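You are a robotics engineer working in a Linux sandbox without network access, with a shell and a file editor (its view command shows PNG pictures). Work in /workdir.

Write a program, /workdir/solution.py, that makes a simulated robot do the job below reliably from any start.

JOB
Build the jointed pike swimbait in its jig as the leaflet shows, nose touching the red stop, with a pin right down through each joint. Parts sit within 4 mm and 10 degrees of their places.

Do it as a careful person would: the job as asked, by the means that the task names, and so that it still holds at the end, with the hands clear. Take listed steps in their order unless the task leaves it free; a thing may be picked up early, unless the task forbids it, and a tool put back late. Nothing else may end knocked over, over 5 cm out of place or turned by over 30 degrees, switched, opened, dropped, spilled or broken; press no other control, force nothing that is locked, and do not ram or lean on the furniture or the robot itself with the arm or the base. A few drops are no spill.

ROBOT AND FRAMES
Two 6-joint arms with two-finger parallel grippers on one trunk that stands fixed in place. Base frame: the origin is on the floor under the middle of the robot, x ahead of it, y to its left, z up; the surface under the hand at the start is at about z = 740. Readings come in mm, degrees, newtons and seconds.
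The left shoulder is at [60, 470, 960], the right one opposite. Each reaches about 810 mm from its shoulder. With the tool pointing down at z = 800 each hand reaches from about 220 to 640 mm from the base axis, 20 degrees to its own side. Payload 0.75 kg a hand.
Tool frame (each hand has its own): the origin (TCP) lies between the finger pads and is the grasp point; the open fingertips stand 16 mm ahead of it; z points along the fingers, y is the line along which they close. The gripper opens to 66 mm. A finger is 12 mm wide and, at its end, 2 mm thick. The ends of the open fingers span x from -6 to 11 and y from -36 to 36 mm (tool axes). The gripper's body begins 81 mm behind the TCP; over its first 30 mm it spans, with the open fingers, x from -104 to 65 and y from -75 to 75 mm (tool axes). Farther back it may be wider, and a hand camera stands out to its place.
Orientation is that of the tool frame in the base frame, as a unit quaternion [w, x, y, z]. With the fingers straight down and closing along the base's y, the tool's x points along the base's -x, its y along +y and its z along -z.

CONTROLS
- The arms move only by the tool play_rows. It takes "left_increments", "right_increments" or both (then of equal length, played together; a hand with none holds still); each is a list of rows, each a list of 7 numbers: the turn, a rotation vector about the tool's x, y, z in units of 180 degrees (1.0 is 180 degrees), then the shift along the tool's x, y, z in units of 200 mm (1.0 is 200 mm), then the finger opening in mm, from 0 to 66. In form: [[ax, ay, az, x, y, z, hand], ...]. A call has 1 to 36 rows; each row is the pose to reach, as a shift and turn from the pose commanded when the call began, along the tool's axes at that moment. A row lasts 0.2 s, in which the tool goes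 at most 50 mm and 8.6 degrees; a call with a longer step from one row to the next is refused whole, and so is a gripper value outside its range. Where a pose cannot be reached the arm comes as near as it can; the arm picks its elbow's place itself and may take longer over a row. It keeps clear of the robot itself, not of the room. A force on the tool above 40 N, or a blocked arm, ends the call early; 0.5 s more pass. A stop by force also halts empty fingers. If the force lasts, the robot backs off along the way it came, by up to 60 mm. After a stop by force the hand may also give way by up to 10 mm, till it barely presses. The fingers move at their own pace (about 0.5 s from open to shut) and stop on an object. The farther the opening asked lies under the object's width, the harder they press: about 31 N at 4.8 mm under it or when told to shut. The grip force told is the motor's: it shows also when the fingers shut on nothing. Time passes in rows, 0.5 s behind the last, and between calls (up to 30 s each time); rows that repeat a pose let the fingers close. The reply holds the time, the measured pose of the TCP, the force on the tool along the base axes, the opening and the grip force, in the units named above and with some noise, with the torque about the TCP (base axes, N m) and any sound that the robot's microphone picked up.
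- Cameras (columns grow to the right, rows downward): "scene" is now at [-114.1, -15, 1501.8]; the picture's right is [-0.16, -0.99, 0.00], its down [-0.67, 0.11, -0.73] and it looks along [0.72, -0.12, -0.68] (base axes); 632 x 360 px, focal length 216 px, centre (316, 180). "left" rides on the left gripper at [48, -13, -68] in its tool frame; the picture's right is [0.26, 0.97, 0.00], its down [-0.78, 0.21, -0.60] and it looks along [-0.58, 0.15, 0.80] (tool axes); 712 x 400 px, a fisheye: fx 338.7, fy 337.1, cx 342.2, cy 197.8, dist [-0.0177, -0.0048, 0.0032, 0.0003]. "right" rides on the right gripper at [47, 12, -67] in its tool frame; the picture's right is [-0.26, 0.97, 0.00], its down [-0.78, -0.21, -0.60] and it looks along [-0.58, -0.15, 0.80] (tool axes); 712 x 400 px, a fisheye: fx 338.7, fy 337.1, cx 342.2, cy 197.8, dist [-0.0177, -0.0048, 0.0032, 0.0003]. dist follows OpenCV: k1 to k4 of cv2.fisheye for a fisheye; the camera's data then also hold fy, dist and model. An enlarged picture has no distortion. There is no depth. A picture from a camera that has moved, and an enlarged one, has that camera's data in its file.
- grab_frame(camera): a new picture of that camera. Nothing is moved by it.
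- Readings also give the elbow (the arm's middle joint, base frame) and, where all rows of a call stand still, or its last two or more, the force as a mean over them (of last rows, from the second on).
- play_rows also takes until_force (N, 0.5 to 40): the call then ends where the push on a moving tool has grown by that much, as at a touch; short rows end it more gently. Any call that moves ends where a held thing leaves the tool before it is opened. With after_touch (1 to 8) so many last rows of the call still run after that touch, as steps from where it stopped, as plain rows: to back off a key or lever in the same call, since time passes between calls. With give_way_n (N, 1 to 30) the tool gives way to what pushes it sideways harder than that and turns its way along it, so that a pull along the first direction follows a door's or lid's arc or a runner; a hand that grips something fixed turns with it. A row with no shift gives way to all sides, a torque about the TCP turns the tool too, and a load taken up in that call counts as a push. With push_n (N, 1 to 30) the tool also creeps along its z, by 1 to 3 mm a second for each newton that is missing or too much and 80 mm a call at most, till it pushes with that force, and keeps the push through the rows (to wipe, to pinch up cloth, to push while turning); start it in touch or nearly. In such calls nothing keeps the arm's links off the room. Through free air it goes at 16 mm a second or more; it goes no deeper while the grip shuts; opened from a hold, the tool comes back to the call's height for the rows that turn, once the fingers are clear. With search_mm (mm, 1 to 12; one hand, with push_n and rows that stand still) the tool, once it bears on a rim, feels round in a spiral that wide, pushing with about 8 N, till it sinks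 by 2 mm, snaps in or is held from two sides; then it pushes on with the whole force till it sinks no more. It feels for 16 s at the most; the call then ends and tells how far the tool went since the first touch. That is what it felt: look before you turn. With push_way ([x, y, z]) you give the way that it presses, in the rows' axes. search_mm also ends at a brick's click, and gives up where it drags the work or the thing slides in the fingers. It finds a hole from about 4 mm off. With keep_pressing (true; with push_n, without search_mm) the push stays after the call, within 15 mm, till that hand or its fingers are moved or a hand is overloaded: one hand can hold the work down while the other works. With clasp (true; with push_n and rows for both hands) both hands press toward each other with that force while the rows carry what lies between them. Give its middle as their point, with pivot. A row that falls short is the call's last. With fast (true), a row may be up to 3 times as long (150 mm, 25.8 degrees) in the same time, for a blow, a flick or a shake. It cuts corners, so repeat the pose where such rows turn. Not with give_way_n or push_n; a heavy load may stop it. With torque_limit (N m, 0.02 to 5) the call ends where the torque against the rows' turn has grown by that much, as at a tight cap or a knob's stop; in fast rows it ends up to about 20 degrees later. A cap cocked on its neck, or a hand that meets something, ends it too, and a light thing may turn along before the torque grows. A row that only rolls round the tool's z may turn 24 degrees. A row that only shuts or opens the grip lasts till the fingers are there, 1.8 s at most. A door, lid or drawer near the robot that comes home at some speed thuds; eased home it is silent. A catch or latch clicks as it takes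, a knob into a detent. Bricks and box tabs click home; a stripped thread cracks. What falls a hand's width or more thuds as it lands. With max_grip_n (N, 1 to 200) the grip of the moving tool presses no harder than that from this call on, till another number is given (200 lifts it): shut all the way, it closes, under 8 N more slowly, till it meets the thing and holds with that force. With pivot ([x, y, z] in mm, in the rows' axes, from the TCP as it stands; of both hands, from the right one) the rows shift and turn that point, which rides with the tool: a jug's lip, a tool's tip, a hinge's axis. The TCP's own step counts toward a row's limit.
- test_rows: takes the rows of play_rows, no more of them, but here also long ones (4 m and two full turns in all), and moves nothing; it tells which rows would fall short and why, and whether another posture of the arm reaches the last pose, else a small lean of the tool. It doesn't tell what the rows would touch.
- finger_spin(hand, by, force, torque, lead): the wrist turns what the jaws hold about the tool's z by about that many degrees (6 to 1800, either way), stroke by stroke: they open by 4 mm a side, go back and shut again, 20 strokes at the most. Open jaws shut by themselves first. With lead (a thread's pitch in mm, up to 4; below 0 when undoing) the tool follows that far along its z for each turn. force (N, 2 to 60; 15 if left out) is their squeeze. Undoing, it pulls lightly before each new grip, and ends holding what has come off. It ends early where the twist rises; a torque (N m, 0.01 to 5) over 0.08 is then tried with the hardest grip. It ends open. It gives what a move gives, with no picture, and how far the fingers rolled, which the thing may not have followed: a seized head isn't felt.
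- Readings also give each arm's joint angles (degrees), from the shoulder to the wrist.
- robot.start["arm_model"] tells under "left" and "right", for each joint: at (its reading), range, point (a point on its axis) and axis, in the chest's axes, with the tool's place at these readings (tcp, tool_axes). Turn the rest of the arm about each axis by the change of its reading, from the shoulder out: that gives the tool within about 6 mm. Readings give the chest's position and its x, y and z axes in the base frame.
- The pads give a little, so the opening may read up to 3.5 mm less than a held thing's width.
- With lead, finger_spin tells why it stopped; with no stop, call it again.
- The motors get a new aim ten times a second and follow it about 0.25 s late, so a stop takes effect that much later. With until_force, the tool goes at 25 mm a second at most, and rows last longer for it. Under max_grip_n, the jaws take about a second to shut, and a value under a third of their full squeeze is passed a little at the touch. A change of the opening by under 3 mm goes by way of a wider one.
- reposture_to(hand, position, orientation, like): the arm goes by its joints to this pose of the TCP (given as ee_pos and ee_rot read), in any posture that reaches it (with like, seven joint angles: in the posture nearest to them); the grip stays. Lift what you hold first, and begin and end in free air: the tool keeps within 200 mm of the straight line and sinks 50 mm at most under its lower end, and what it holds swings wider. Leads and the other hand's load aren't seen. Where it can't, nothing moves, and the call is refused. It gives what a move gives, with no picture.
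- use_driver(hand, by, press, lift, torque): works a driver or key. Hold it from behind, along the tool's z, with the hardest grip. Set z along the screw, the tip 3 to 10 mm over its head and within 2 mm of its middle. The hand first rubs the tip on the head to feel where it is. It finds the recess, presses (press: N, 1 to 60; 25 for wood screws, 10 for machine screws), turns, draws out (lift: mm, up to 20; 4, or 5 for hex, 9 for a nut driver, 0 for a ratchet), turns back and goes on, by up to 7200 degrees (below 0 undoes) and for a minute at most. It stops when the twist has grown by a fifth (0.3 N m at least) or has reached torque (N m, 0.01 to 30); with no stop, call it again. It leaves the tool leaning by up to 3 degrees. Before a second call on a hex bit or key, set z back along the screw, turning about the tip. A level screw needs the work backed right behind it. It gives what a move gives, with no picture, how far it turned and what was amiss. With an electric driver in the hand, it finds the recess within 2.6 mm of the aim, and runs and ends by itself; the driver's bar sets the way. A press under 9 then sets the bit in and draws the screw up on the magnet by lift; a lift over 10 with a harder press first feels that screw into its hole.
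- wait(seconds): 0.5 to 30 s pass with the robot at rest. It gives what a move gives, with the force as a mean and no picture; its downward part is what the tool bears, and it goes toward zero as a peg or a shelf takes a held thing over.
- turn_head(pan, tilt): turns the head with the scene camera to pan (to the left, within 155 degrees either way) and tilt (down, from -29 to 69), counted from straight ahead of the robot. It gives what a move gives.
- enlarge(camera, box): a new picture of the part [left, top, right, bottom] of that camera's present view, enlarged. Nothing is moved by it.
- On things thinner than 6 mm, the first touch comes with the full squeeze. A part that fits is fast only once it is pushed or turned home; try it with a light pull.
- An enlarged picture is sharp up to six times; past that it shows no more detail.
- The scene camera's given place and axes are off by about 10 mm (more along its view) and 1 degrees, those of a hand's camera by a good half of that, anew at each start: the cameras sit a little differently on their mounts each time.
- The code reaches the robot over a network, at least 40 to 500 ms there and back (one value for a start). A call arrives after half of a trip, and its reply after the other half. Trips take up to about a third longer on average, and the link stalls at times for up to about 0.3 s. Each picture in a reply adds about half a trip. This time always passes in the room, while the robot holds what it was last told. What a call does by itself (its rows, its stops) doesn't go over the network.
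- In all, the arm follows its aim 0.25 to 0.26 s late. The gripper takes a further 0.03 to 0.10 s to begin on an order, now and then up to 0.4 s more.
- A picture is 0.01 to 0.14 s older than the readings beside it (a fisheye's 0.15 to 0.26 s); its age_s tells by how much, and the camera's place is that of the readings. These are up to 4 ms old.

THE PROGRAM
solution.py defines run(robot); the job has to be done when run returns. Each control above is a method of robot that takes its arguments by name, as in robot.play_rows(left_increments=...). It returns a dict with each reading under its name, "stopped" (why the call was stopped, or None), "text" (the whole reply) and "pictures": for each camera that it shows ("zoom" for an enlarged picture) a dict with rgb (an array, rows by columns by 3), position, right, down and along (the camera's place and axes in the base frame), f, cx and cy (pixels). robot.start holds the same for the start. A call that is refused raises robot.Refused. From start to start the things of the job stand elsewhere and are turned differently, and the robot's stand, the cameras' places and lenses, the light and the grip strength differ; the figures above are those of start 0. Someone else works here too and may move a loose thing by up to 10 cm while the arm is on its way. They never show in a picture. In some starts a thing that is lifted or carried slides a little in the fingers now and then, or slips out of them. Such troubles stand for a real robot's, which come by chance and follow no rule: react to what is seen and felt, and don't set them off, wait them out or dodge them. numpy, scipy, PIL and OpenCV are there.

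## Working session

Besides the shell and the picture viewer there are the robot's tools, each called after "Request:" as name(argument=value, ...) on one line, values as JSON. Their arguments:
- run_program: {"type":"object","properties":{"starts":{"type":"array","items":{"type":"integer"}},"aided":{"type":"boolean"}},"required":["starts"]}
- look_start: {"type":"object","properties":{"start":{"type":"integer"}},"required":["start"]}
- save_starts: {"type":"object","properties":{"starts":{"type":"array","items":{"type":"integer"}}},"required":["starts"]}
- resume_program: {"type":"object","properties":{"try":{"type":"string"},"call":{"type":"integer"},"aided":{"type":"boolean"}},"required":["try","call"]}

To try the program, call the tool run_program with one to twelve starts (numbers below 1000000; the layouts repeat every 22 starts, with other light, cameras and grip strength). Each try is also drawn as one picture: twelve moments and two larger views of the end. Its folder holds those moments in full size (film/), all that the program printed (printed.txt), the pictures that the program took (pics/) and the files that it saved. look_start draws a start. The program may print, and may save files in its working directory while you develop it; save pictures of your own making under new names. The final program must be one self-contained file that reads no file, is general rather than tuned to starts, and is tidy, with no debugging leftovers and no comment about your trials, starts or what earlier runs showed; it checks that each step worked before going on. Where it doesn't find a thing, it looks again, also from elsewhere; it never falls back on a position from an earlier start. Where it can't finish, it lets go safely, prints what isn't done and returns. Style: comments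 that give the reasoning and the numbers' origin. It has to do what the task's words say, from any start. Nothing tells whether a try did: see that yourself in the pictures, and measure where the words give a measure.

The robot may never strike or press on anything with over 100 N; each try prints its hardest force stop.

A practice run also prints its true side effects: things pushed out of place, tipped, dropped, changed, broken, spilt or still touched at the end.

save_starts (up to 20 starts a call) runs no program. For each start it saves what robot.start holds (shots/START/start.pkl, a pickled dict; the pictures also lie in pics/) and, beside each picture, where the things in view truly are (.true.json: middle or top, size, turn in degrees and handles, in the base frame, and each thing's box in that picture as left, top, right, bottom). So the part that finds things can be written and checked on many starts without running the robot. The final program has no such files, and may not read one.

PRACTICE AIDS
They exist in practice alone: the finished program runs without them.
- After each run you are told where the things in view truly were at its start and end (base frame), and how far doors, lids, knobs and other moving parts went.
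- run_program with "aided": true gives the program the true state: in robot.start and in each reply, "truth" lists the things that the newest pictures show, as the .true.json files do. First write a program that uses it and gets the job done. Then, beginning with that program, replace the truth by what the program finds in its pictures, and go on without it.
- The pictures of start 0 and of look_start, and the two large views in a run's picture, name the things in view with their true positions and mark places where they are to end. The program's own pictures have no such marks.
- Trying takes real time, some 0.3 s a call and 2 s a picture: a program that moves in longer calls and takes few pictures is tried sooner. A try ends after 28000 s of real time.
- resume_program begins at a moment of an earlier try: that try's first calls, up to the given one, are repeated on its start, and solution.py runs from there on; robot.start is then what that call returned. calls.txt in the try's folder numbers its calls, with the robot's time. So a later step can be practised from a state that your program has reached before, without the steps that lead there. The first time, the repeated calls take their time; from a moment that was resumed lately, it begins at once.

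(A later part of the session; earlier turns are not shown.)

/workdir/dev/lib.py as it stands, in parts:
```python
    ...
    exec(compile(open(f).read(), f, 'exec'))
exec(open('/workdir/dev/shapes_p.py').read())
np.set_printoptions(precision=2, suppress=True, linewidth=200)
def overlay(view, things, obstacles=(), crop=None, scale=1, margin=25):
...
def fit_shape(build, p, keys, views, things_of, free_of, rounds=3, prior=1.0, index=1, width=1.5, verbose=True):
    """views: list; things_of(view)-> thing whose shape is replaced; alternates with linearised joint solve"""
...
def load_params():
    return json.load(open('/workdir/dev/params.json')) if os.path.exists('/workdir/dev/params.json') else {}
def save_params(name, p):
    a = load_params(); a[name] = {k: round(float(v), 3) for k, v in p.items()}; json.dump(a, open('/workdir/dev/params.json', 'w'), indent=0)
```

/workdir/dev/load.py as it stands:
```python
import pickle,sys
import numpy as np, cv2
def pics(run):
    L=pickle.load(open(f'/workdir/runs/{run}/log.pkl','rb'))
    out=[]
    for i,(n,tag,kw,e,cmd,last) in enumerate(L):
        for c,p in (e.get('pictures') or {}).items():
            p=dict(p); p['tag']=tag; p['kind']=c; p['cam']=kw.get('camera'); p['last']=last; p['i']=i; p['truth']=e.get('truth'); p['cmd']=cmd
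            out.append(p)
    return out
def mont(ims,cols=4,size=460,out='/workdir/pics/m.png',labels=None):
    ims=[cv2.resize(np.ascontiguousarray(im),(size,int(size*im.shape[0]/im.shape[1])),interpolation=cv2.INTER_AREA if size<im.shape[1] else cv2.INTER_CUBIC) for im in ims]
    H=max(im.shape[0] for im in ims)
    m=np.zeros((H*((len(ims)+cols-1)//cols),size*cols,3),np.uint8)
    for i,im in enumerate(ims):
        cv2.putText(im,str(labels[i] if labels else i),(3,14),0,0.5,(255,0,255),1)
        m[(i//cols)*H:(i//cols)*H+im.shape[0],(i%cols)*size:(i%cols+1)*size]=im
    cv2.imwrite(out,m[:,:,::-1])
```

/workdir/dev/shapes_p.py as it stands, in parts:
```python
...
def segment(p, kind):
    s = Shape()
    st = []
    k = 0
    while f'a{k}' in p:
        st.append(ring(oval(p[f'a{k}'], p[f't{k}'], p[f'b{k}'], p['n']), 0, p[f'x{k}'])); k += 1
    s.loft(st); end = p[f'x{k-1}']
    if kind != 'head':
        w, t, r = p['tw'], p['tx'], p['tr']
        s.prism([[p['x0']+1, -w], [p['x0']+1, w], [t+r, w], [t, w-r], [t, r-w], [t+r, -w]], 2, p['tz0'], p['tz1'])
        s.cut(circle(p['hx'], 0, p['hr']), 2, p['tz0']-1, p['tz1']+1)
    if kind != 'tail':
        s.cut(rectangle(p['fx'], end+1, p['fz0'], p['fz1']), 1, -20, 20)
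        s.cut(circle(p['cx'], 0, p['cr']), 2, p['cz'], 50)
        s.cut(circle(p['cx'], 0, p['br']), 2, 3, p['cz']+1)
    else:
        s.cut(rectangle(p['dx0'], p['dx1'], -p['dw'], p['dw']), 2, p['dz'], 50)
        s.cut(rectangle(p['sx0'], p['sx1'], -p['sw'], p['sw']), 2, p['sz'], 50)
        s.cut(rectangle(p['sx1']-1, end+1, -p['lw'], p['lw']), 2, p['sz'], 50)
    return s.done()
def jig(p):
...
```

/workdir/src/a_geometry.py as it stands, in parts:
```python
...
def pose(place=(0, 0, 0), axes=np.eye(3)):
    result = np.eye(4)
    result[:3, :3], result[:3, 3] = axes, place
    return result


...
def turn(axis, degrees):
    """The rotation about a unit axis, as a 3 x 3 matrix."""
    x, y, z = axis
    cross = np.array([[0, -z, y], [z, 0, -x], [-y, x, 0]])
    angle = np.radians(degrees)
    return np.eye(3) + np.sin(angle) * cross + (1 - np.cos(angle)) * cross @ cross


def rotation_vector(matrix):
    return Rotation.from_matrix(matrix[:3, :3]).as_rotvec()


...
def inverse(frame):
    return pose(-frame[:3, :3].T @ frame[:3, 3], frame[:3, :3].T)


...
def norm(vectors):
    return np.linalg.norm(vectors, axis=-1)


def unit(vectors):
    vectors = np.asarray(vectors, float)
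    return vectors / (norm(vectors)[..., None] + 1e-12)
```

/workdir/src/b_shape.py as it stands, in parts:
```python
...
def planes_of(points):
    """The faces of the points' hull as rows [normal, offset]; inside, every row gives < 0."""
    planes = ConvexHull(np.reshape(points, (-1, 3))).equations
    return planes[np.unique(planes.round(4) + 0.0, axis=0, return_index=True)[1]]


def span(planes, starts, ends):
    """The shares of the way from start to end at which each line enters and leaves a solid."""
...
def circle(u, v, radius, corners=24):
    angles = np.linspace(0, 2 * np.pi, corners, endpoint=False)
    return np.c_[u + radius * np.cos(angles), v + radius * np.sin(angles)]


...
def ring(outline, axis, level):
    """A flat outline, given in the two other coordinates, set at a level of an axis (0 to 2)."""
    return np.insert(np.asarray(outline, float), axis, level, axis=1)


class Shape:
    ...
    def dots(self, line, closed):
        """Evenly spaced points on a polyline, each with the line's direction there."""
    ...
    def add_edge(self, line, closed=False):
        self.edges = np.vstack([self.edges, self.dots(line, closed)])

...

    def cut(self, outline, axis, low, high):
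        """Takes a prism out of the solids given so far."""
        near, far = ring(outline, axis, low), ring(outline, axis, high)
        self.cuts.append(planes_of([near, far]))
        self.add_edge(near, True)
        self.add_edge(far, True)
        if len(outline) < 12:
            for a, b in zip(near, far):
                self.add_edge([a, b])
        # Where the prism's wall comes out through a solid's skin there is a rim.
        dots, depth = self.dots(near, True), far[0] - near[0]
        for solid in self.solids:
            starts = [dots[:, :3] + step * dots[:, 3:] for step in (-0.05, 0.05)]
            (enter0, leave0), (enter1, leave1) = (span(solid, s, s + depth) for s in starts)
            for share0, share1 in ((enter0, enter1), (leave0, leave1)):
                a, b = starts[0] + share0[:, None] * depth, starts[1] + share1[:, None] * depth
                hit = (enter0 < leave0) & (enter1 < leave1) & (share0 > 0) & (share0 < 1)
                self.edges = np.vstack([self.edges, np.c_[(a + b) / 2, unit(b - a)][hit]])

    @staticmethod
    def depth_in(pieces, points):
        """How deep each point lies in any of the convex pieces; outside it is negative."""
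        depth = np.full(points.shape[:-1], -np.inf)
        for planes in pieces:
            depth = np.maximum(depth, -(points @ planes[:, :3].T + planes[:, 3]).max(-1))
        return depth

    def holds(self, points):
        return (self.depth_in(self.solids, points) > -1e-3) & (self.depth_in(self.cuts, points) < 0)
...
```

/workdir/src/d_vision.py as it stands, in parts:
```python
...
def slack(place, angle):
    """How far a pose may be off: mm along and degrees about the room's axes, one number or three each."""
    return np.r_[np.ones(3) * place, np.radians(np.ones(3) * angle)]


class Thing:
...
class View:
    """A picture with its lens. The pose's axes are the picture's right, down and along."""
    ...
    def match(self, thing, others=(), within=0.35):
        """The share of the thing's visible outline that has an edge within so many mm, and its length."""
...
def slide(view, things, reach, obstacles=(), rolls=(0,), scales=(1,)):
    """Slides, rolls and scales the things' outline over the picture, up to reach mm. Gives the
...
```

View /workdir/pics/m.png

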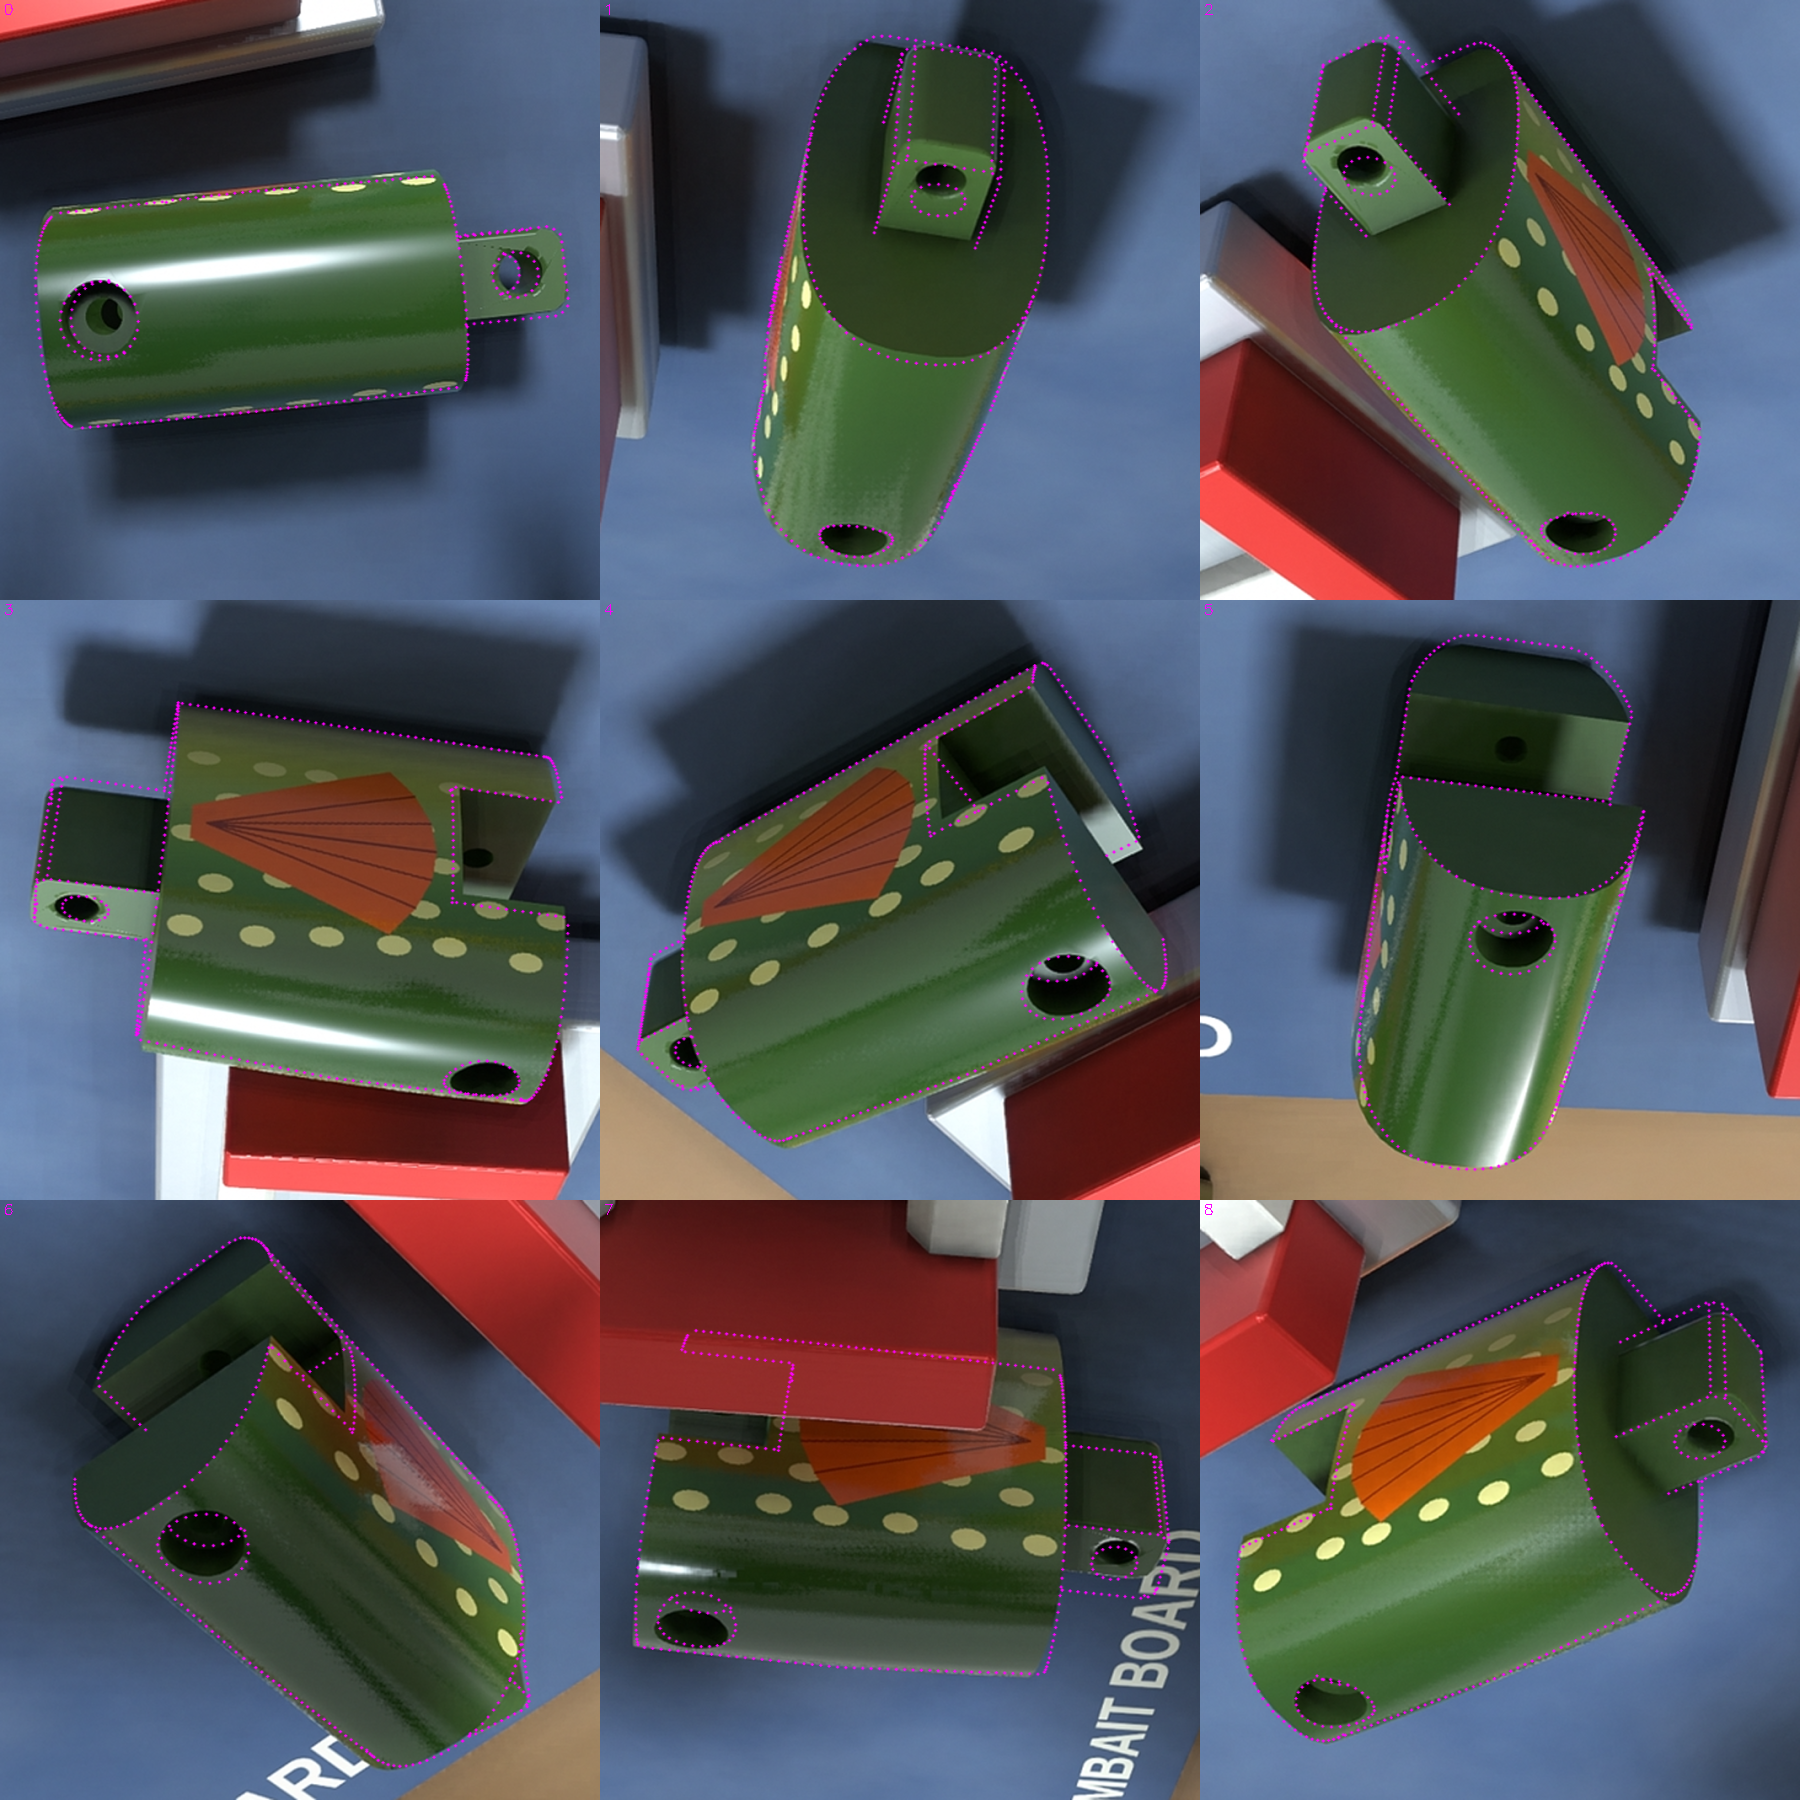

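```bash
cd /workdir && python3 - <<'E'
s=open('src/b_shape.py').read()
old=s[s.index("    def cut(self"):s.index("    @staticmethod\n    def depth_in")]
new='''    def cut(self, outline, axis, low, high):
        """Takes a prism out of the solids given so far."""
        near, far = ring(outline, axis, low), ring(outline, axis, high)
        self.cuts.append(planes_of([near, far]))
        self.add_edge(near, True)
        self.add_edge(far, True)
        self.add_rims(self.dots(near, True), far[0] - near[0])
        if len(outline) < 12:  # else it stands for a round hole
            for a, b, following in zip(near, far, np.roll(near, -1, 0)):
                self.add_edge([a, b])
                self.add_rims(self.dots([a, b], False), following - a)

    def add_rims(self, dots, sweep):
        """Adds the edges where a wall, swept from a line of dots, comes out through a solid's skin."""
        starts = [dots[:, :3] + step * dots[:, 3:] for step in (-0.05, 0.05)]
        for solid in self.solids:
            (enter0, leave0), (enter1, leave1) = (span(solid, s, s + sweep) for s in starts)
            for share0, share1 in ((enter0, enter1), (leave0, leave1)):
                a, b = starts[0] + share0[:, None] * sweep, starts[1] + share1[:, None] * sweep
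                hit = (enter0 < leave0) & (enter1 < leave1) & (share0 > 0) & (share0 < 1) & (norm(b - a) < 0.15)
                self.edges = np.vstack([self.edges, np.c_[(a + b) / 2, unit(b - a)][hit]])

'''
open('src/b_shape.py','w').write(s.replace(old,new))
s=open('dev/shapes_p.py').read()
s=s.replace("[[p['x0']+1, -w], [p['x0']+1, w], [t+r, w], [t, w-r], [t, r-w], [t+r, -w]]","[[p['x0'], -w], [p['x0'], w], [t, w], [t, -w]]")
s=s.replace("        s.cut(circle(p['cx'], 0, p['br']), 2, 3, p['cz']+1)","        s.cut(circle(p['cx'], 0, p['br']), 2, p['fz1'], p['cz'])\n        s.cut(circle(p['cx'], 0, p['br2']), 2, 3, p['fz0'])")
open('dev/shapes_p.py','w').write(s)
E
cat > dev/f1.py <<'E'
exec(open('/workdir/dev/lib.py').read())
P = pics('005_start0')
kind = sys.argv[1]
init = dict(
 chest=(dict(x0=14,a0=13.5,t0=43,b0=-2,x1=38,a1=14,t1=45,b1=-2,x2=62,a2=14,t2=45,b2=-2,n=2.4,tw=5,tx=0,tr=1.2,tz0=13,tz1=27,hx=5.5,hr=2.6,fx=49,fz0=12,fz1=28,cx=55,cr=4.3,cz=39,br=2.2,br2=2.2), (467,223,751), -5, 31, [0,1,2,3,4,5,6,8]),
 belly=(dict(x0=14,a0=14,t0=45,b0=-2,x1=35,a1=13.7,t1=44.5,b1=-2,x2=57,a2=13,t2=43,b2=-2,n=2.4,tw=5,tx=0,tr=1.2,tz0=13,tz1=27,hx=5.5,hr=2.6,fx=44,fz0=12,fz1=28,cx=50,cr=4.3,cz=39,br=2.2,br2=2.2), (389,1,740), -178, 28.5, range(24,31)),
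 head=(dict(x0=0,a0=3.5,t0=20,b0=14,x1=8,a1=7,t1=24,b1=9,x2=20,a2=9.5,t2=29,b2=4,x3=34,a3=11.5,t3=34,b3=0,x4=54,a4=13,t4=39.5,b4=-2,x5=74,a5=13.5,t5=42,b5=-2,n=2.4,fx=61,fz0=12,fz1=28,cx=67,cr=4.3,cz=39,br=2.2,br2=2.2), (379,300,740), -109, 37, range(9,18)),
)
p, c, yaw, xc, idx = init[kind]
p = dict(p, **load_params().get(kind, {}))
sh = segment(p,kind)
R=turn(Z,yaw); T = pose(np.array(c)-R@[xc,0,0], R)
V=[]
for i in idx:
    v = View(P[i]); t = Thing(sh, T.copy())
    m, sc = slide(v,[t],25,rolls=(-6,-3,0,3,6),scales=(0.93,1,1.07))
    t.pose = m@t.pose
    fit([v],[t],{t:slack(10,4)},3)
    v.t=t; V.append(v)
last = max(int(k[1:]) for k in p if k[0]=='a')
fixed = ['tx','tr',f'x{last}'] + [f'x{k}' for k in range(1,last)] + (['x0'] if kind=='head' else [])
keys=[k for k in p if k not in fixed]
for index,rounds in ((2,4),(1,4),(0,3)):
    p = fit_shape(lambda q: segment(q,kind), p, keys, V, lambda v:(v.t,[]), lambda v:{v.t:slack(10,4)}, rounds=rounds, index=index, prior=2)
save_params(kind,p)
for v in V: print(np.round(v.match(v.t),2), v.t.centre, np.degrees(rotation_vector(v.t.pose@inverse(T))))
mont([overlay(v,[v.t],crop=True) for v in V],3,560)
E
time python3 dev/f1.py chest | tail -14
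```

```text
round 3 match 0.855 step 0.06
{'x0': (14.75, 0.07), 'a0': (14.08, 0.08), 't0': (43.24, 0.3), 'b0': (-2.19, 0.32), 'a1': (13.01, 0.26), 't1': (45.36, 0.33), 'b1': (-3.13, 0.43), 'a2': (13.93, 0.07), 't2': (45.34, 0.29), 'b2': (-2.17, 0.34), 'n': (2.7, 0.04), 'tw': (5.1, 0.05), 'tz0': (13.01, 0.28), 'tz1': (27.01, 0.27), 'hx': (5.09, 0.15), 'hr': (2.63, 0.09), 'fx': (49.67, 0.1), 'fz0': (12.25, 0.24), 'fz1': (28.23, 0.28), 'cx': (55.52, 0.08), 'cr': (4.13, 0.06), 'cz': (40.58, 0.3), 'br': (2.19, 0.13), 'br2': (1.94, 0.17)}
round 0 match 0.855 step 0.23
round 1 match 0.864 step 0.37
round 2 match 0.862 step 0.21
{'x0': (14.89, 0.04), 'a0': (14.03, 0.04), 't0': (43.05, 0.13), 'b0': (-2.17, 0.14), 'a1': (13.81, 0.07), 't1': (44.83, 0.13), 'b1': (-2.65, 0.2), 'a2': (14.0, 0.04), 't2': (45.16, 0.12), 'b2': (-2.19, 0.15), 'n': (2.69, 0.02), 'tw': (5.18, 0.03), 'tz0': (13.09, 0.12), 'tz1': (26.91, 0.11), 'hx': (5.32, 0.07), 'hr': (2.66, 0.04), 'fx': (49.7, 0.05), 'fz0': (12.07, 0.1), 'fz1': (28.06, 0.12), 'cx': (55.52, 0.04), 'cr': (4.15, 0.03), 'cz': (40.73, 0.12), 'br': (2.06, 0.06), 'br2': (2.01, 0.08)}
[  0.88 282.  ] [459.09 224.25 767.36] [ 1.15  0.18 -5.16]
[  0.86 428.  ] [474.93 227.71 772.14] [ 3.85  0.23 -3.35]
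[  0.83 464.  ] [467.22 222.34 767.55] [ 2.97  0.94 -4.36]
[  0.88 478.  ] [459.21 218.18 768.51] [ 1.41  0.7  -4.45]
[  0.87 450.  ] [462.85 223.54 770.85] [ 2.08  1.1  -3.88]
[  0.9 408. ] [461.84 228.37 773.29] [ 2.59  1.29 -3.5 ]
[  0.85 444.  ] [462.81 230.46 774.32] [ 2.56  1.22 -3.65]
[  0.82 472.  ] [471.66 229.74 773.28] [ 2.71  0.88 -4.1 ]
real	0m17.485s
user	0m16.948s
sys	0m0.350s
```

View /workdir/pics/m.png

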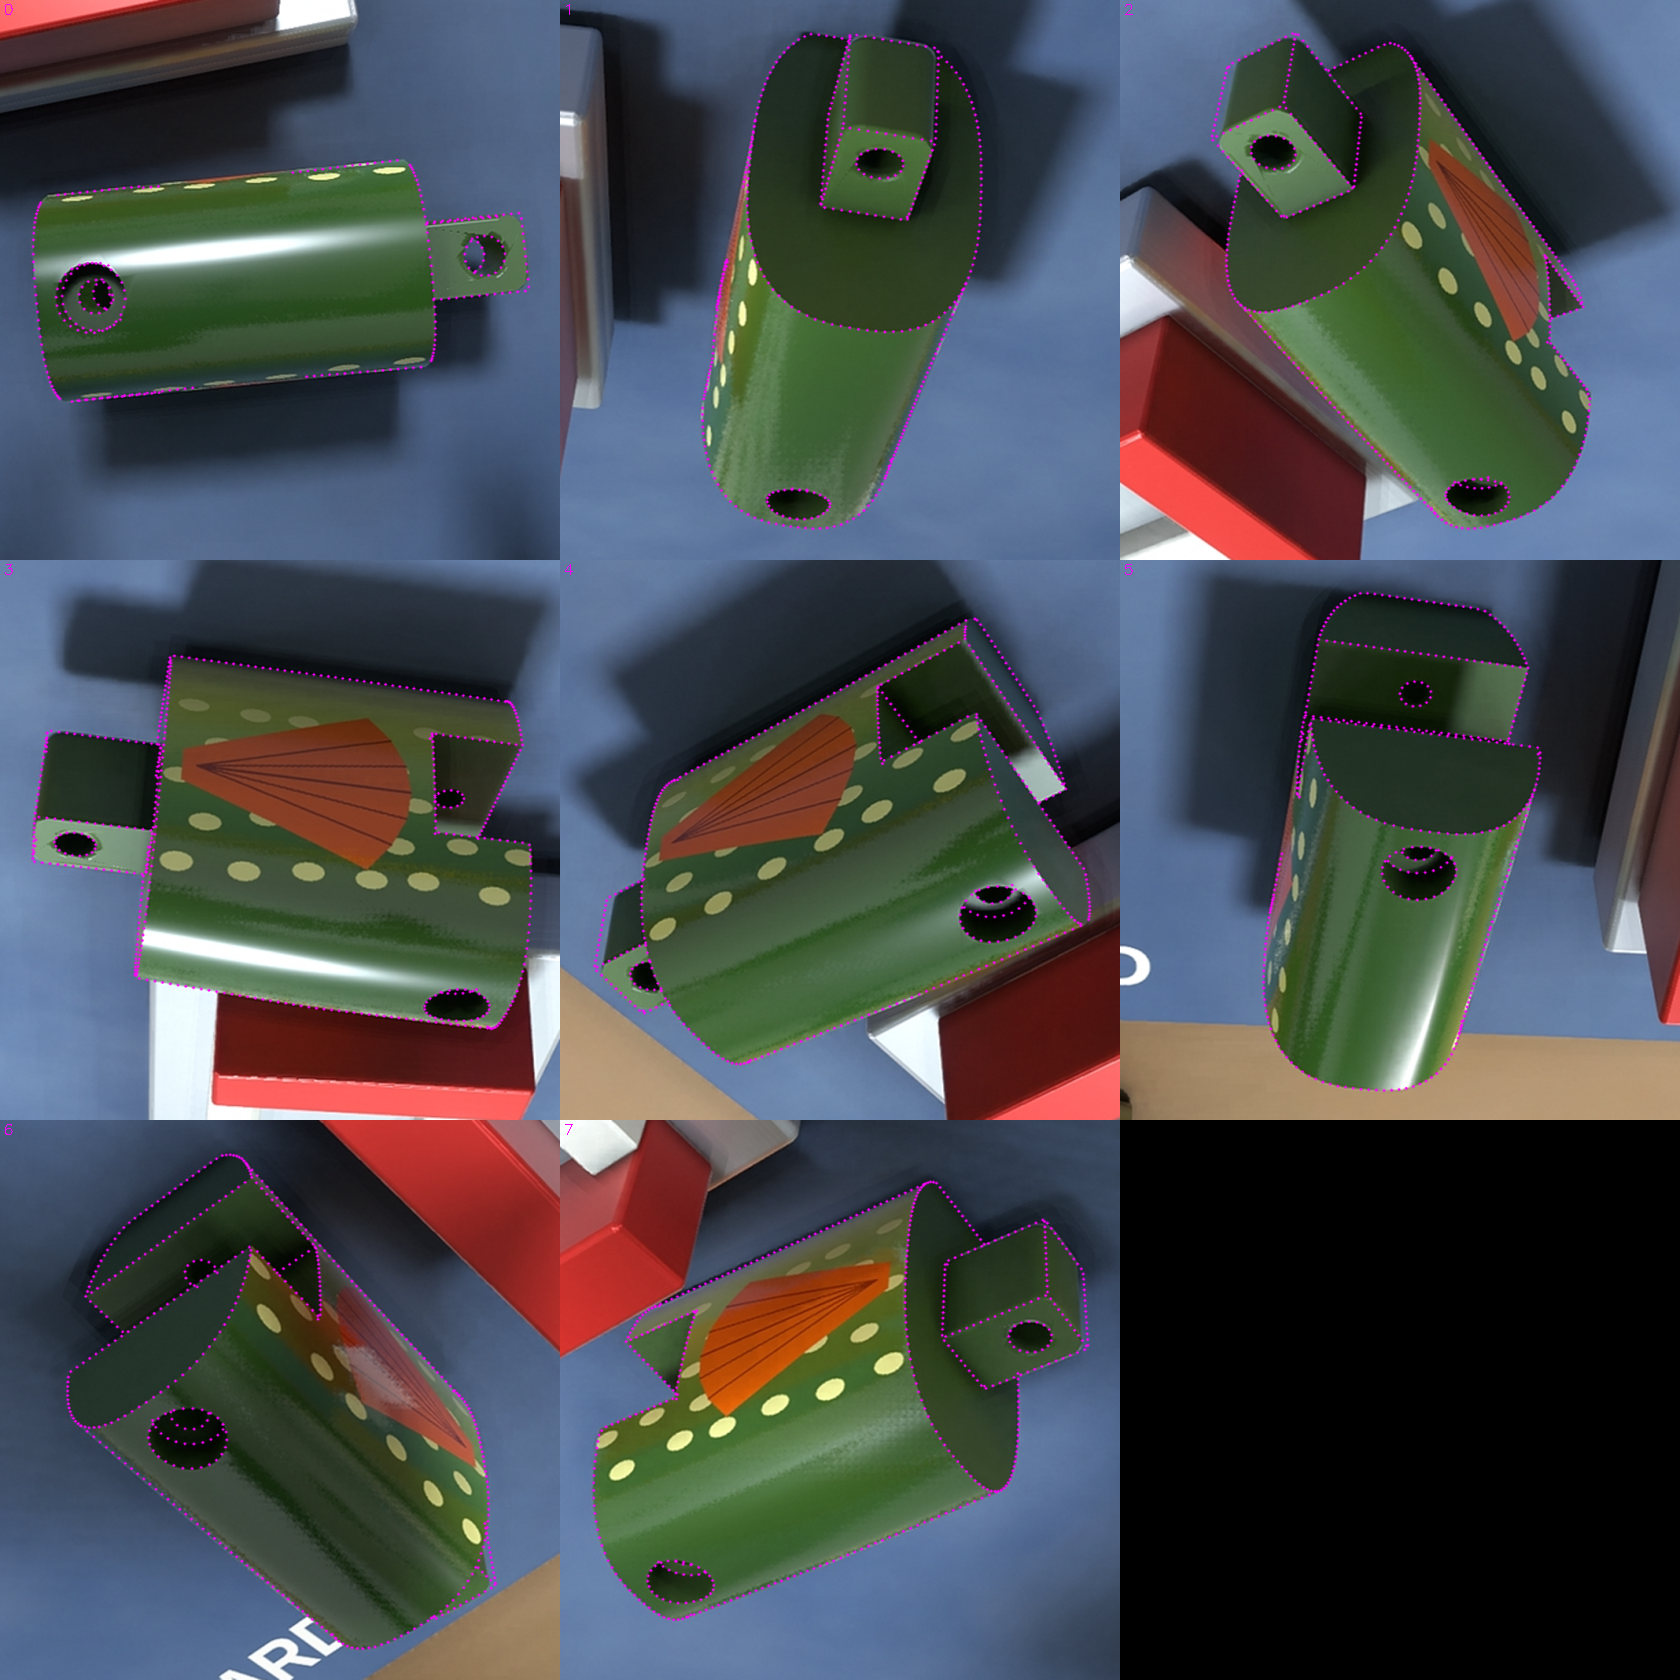

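```bash
cd /workdir && sed -i 's/x0=14,a0=14,t0=45,b0=-2,x1=35,a1=13.7,t1=44.5,b1=-2,x2=57,a2=13,t2=43,b2=-2,n=2.4,tw=5,tx=0,tr=1.2,tz0=13,tz1=27,hx=5.5,hr=2.6,fx=44,fz0=12,fz1=28,cx=50,cr=4.3,cz=39/x0=15,a0=14,t0=45,b0=-2,x1=35,a1=13.7,t1=44.5,b1=-2,x2=57,a2=13,t2=43,b2=-2,n=2.7,tw=5.2,tx=0,tr=1.2,tz0=13,tz1=27,hx=5.3,hr=2.6,fx=44.7,fz0=12,fz1=28,cx=50.5,cr=4.15,cz=40.5/; s/b5=-2,n=2.4,fx=61,fz0=12,fz1=28,cx=67,cr=4.3,cz=39/b5=-2,n=2.7,fx=61.7,fz0=12,fz1=28,cx=67.5,cr=4.15,cz=40/' dev/f1.py
(python3 dev/f1.py belly | tail -8; cp pics/m.png pics/m1.png; python3 dev/f1.py head | tail -10)
```

```text
{'x0': (14.87, 0.05), 'a0': (13.97, 0.04), 't0': (44.7, 0.15), 'b0': (-2.58, 0.2), 'a1': (13.48, 0.04), 't1': (44.11, 0.15), 'b1': (-2.64, 0.2), 'a2': (12.58, 0.04), 't2': (42.5, 0.14), 'b2': (-2.55, 0.18), 'n': (2.7, 0.02), 'tw': (5.2, 0.03), 'tz0': (12.8, 0.15), 'tz1': (26.71, 0.14), 'hx': (5.32, 0.08), 'hr': (2.65, 0.05), 'fx': (44.75, 0.06), 'fz0': (11.8, 0.1), 'fz1': (27.74, 0.13), 'cx': (50.5, 0.04), 'cr': (4.14, 0.03), 'cz': (40.42, 0.14), 'br': (2.03, 0.05), 'br2': (2.03, 0.06)}
[  0.9 315. ] [389.17  11.18 755.83] [ 1.84 -0.35 -3.96]
[  0.86 421.  ] [398.65   4.82 763.94] [ 3.38 -1.02 -3.06]
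[  0.88 439.  ] [394.62   5.16 757.91] [ 3.09 -0.53 -3.38]
[  0.9 392. ] [384.32   3.25 753.46] [ 2.77 -0.   -4.17]
[  0.86 468.  ] [388.01   6.06 757.62] [ 2.61 -0.21 -3.03]
[  0.86 462.  ] [383.73  10.39 755.06] [ 1.95 -0.95 -3.81]
[  0.87 448.  ] [396.7   11.1  764.34] [ 3.18 -0.54 -2.53]
{'a0': (4.18, 0.07), 't0': (17.13, 0.17), 'b0': (10.02, 0.19), 'a1': (8.1, 0.07), 't1': (21.87, 0.18), 'b1': (4.62, 0.22), 'a2': (10.41, 0.07), 't2': (26.63, 0.15), 'b2': (0.37, 0.2), 'a3': (12.5, 0.06), 't3': (32.61, 0.13), 'b3': (-2.58, 0.19), 'a4': (13.76, 0.05), 't4': (40.22, 0.09), 'b4': (-2.23, 0.18), 'a5': (14.16, 0.04), 't5': (43.5, 0.09), 'b5': (-2.1, 0.15), 'n': (2.62, 0.02), 'fx': (61.63, 0.05), 'fz0': (12.26, 0.09), 'fz1': (28.3, 0.09), 'cx': (67.49, 0.04), 'cr': (4.15, 0.02), 'cz': (41.05, 0.09), 'br': (2.1, 0.04), 'br2': (2.04, 0.07)}
[  0.88 277.  ] [371.07 300.41 755.94] [ 0.69  0.49 -4.78]
[  0.87 440.  ] [386.83 302.91 758.38] [ 3.55  0.34 -3.76]
[  0.89 342.  ] [379.   299.74 754.54] [ 2.35  1.28 -4.28]
[  0.87 331.  ] [368.43 292.83 757.75] [ 0.98  1.1  -4.41]
[  0.87 331.  ] [372.11 301.63 758.47] [ 1.89  1.39 -3.9 ]
[  0.87 340.  ] [373.01 305.92 762.31] [ 1.92  1.47 -3.36]
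[  0.86 416.  ] [379.56 308.79 764.74] [ 3.13  0.93 -2.69]
[  0.89 462.  ] [385.34 311.91 767.75] [ 3.11  0.81 -3.42]
[  0.89 438.  ] [384.33 307.15 760.93] [ 3.02  0.89 -4.02]
```

View /workdir/pics/m.png

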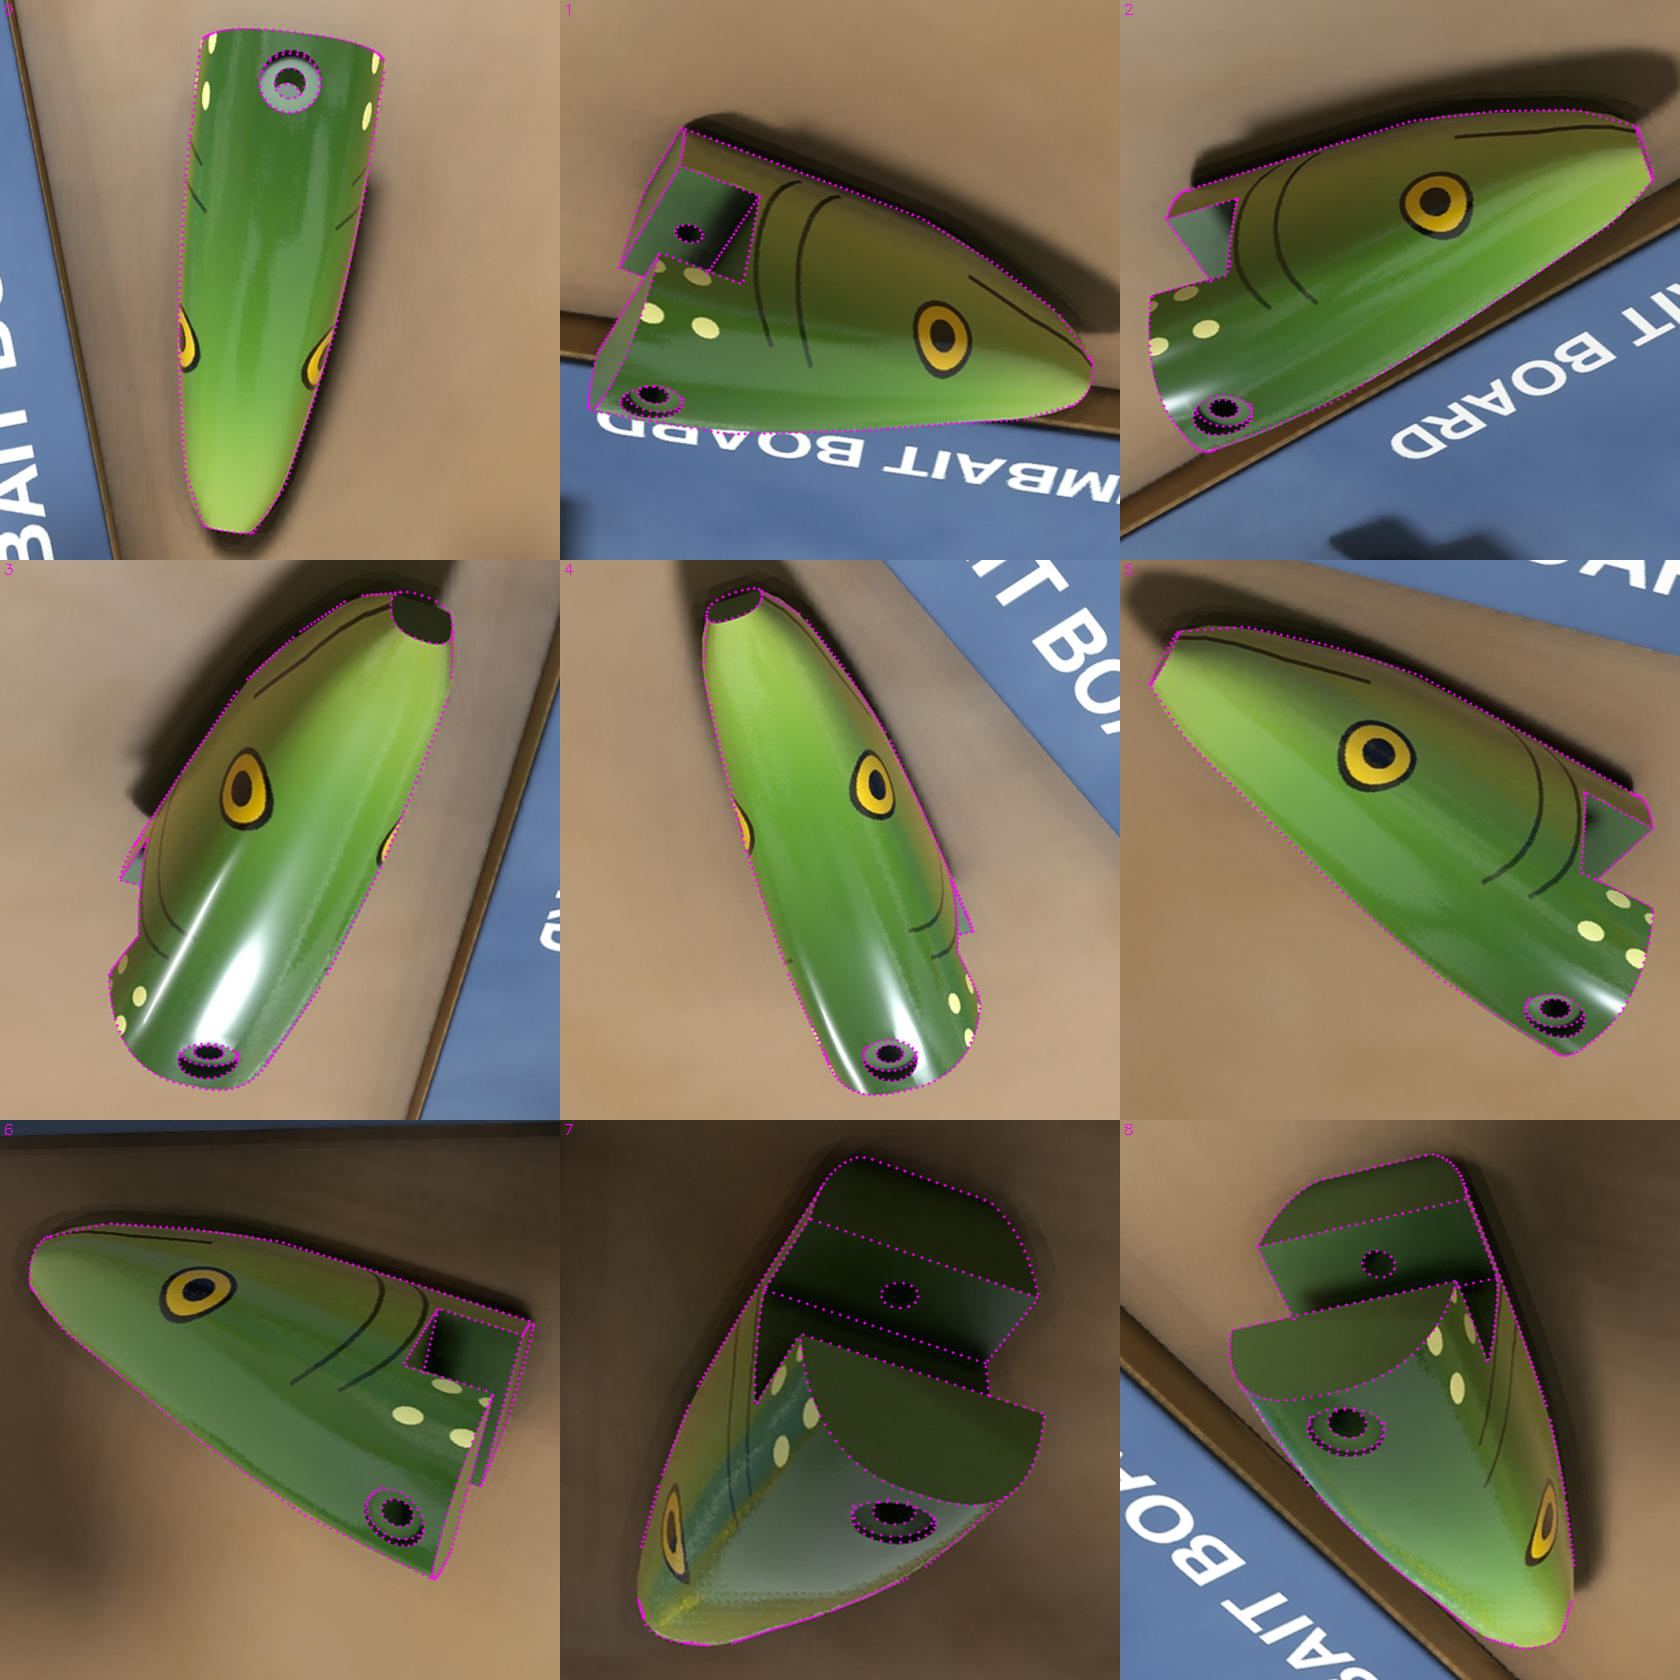

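```bash
cd /workdir && cat > dev/f2.py <<'E'
exec(open('/workdir/dev/lib.py').read())
P = pics('005_start0')
p = dict(x0=-15,x1=270,w=35,h=14,sx0=-10,sw=24,sh=26,ri=14,ro=23,rh=10,rc=18,rz=6,rx=235)
p = dict(p, **load_params().get('jig', {}))
sh = jig(p)
R=turn(Z,-90); T = pose([485,189.5+p['x0'],751+p['h']], R)
V=[]
for i in [32,35,38,41,44,52,56,60,64]:
    v = View(P[i]); t = Thing(sh, T.copy())
    m, sc = slide(v,[t],25,rolls=(-6,-3,0,3,6),scales=(0.93,1,1.07))
    v.pose = inverse(m)@v.pose
    fit([v],[t],{v:slack(10,3)},3)
    v.t=t; V.append(v); print(i, sc, v.match(t))
mont([overlay(v,[v.t]) for v in V],3,660)
E
python3 dev/f2.py
```

```text
32 0.4847286699989066 (np.float64(0.5800789742112546), 1005.0)
35 0.5626462890086058 (np.float64(0.5613719244810055), 1187.5)
38 0.5639128421110843 (np.float64(0.5263553985367208), 1820.0)
41 0.4834959986527311 (np.float64(0.41272973340284064), 1950.0)
44 0.47628879334719515 (np.float64(0.44708110563253173), 1195.0)
52 0.5046879123997043 (np.float64(0.6076613131731317), 897.5)
56 0.4749149334468064 (np.float64(0.608169405510981), 695.0)
60 0.4723415945059437 (np.float64(0.5308600323776914), 1310.0)
64 0.5105257501519722 (np.float64(0.3669595646303698), 1825.0)
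```

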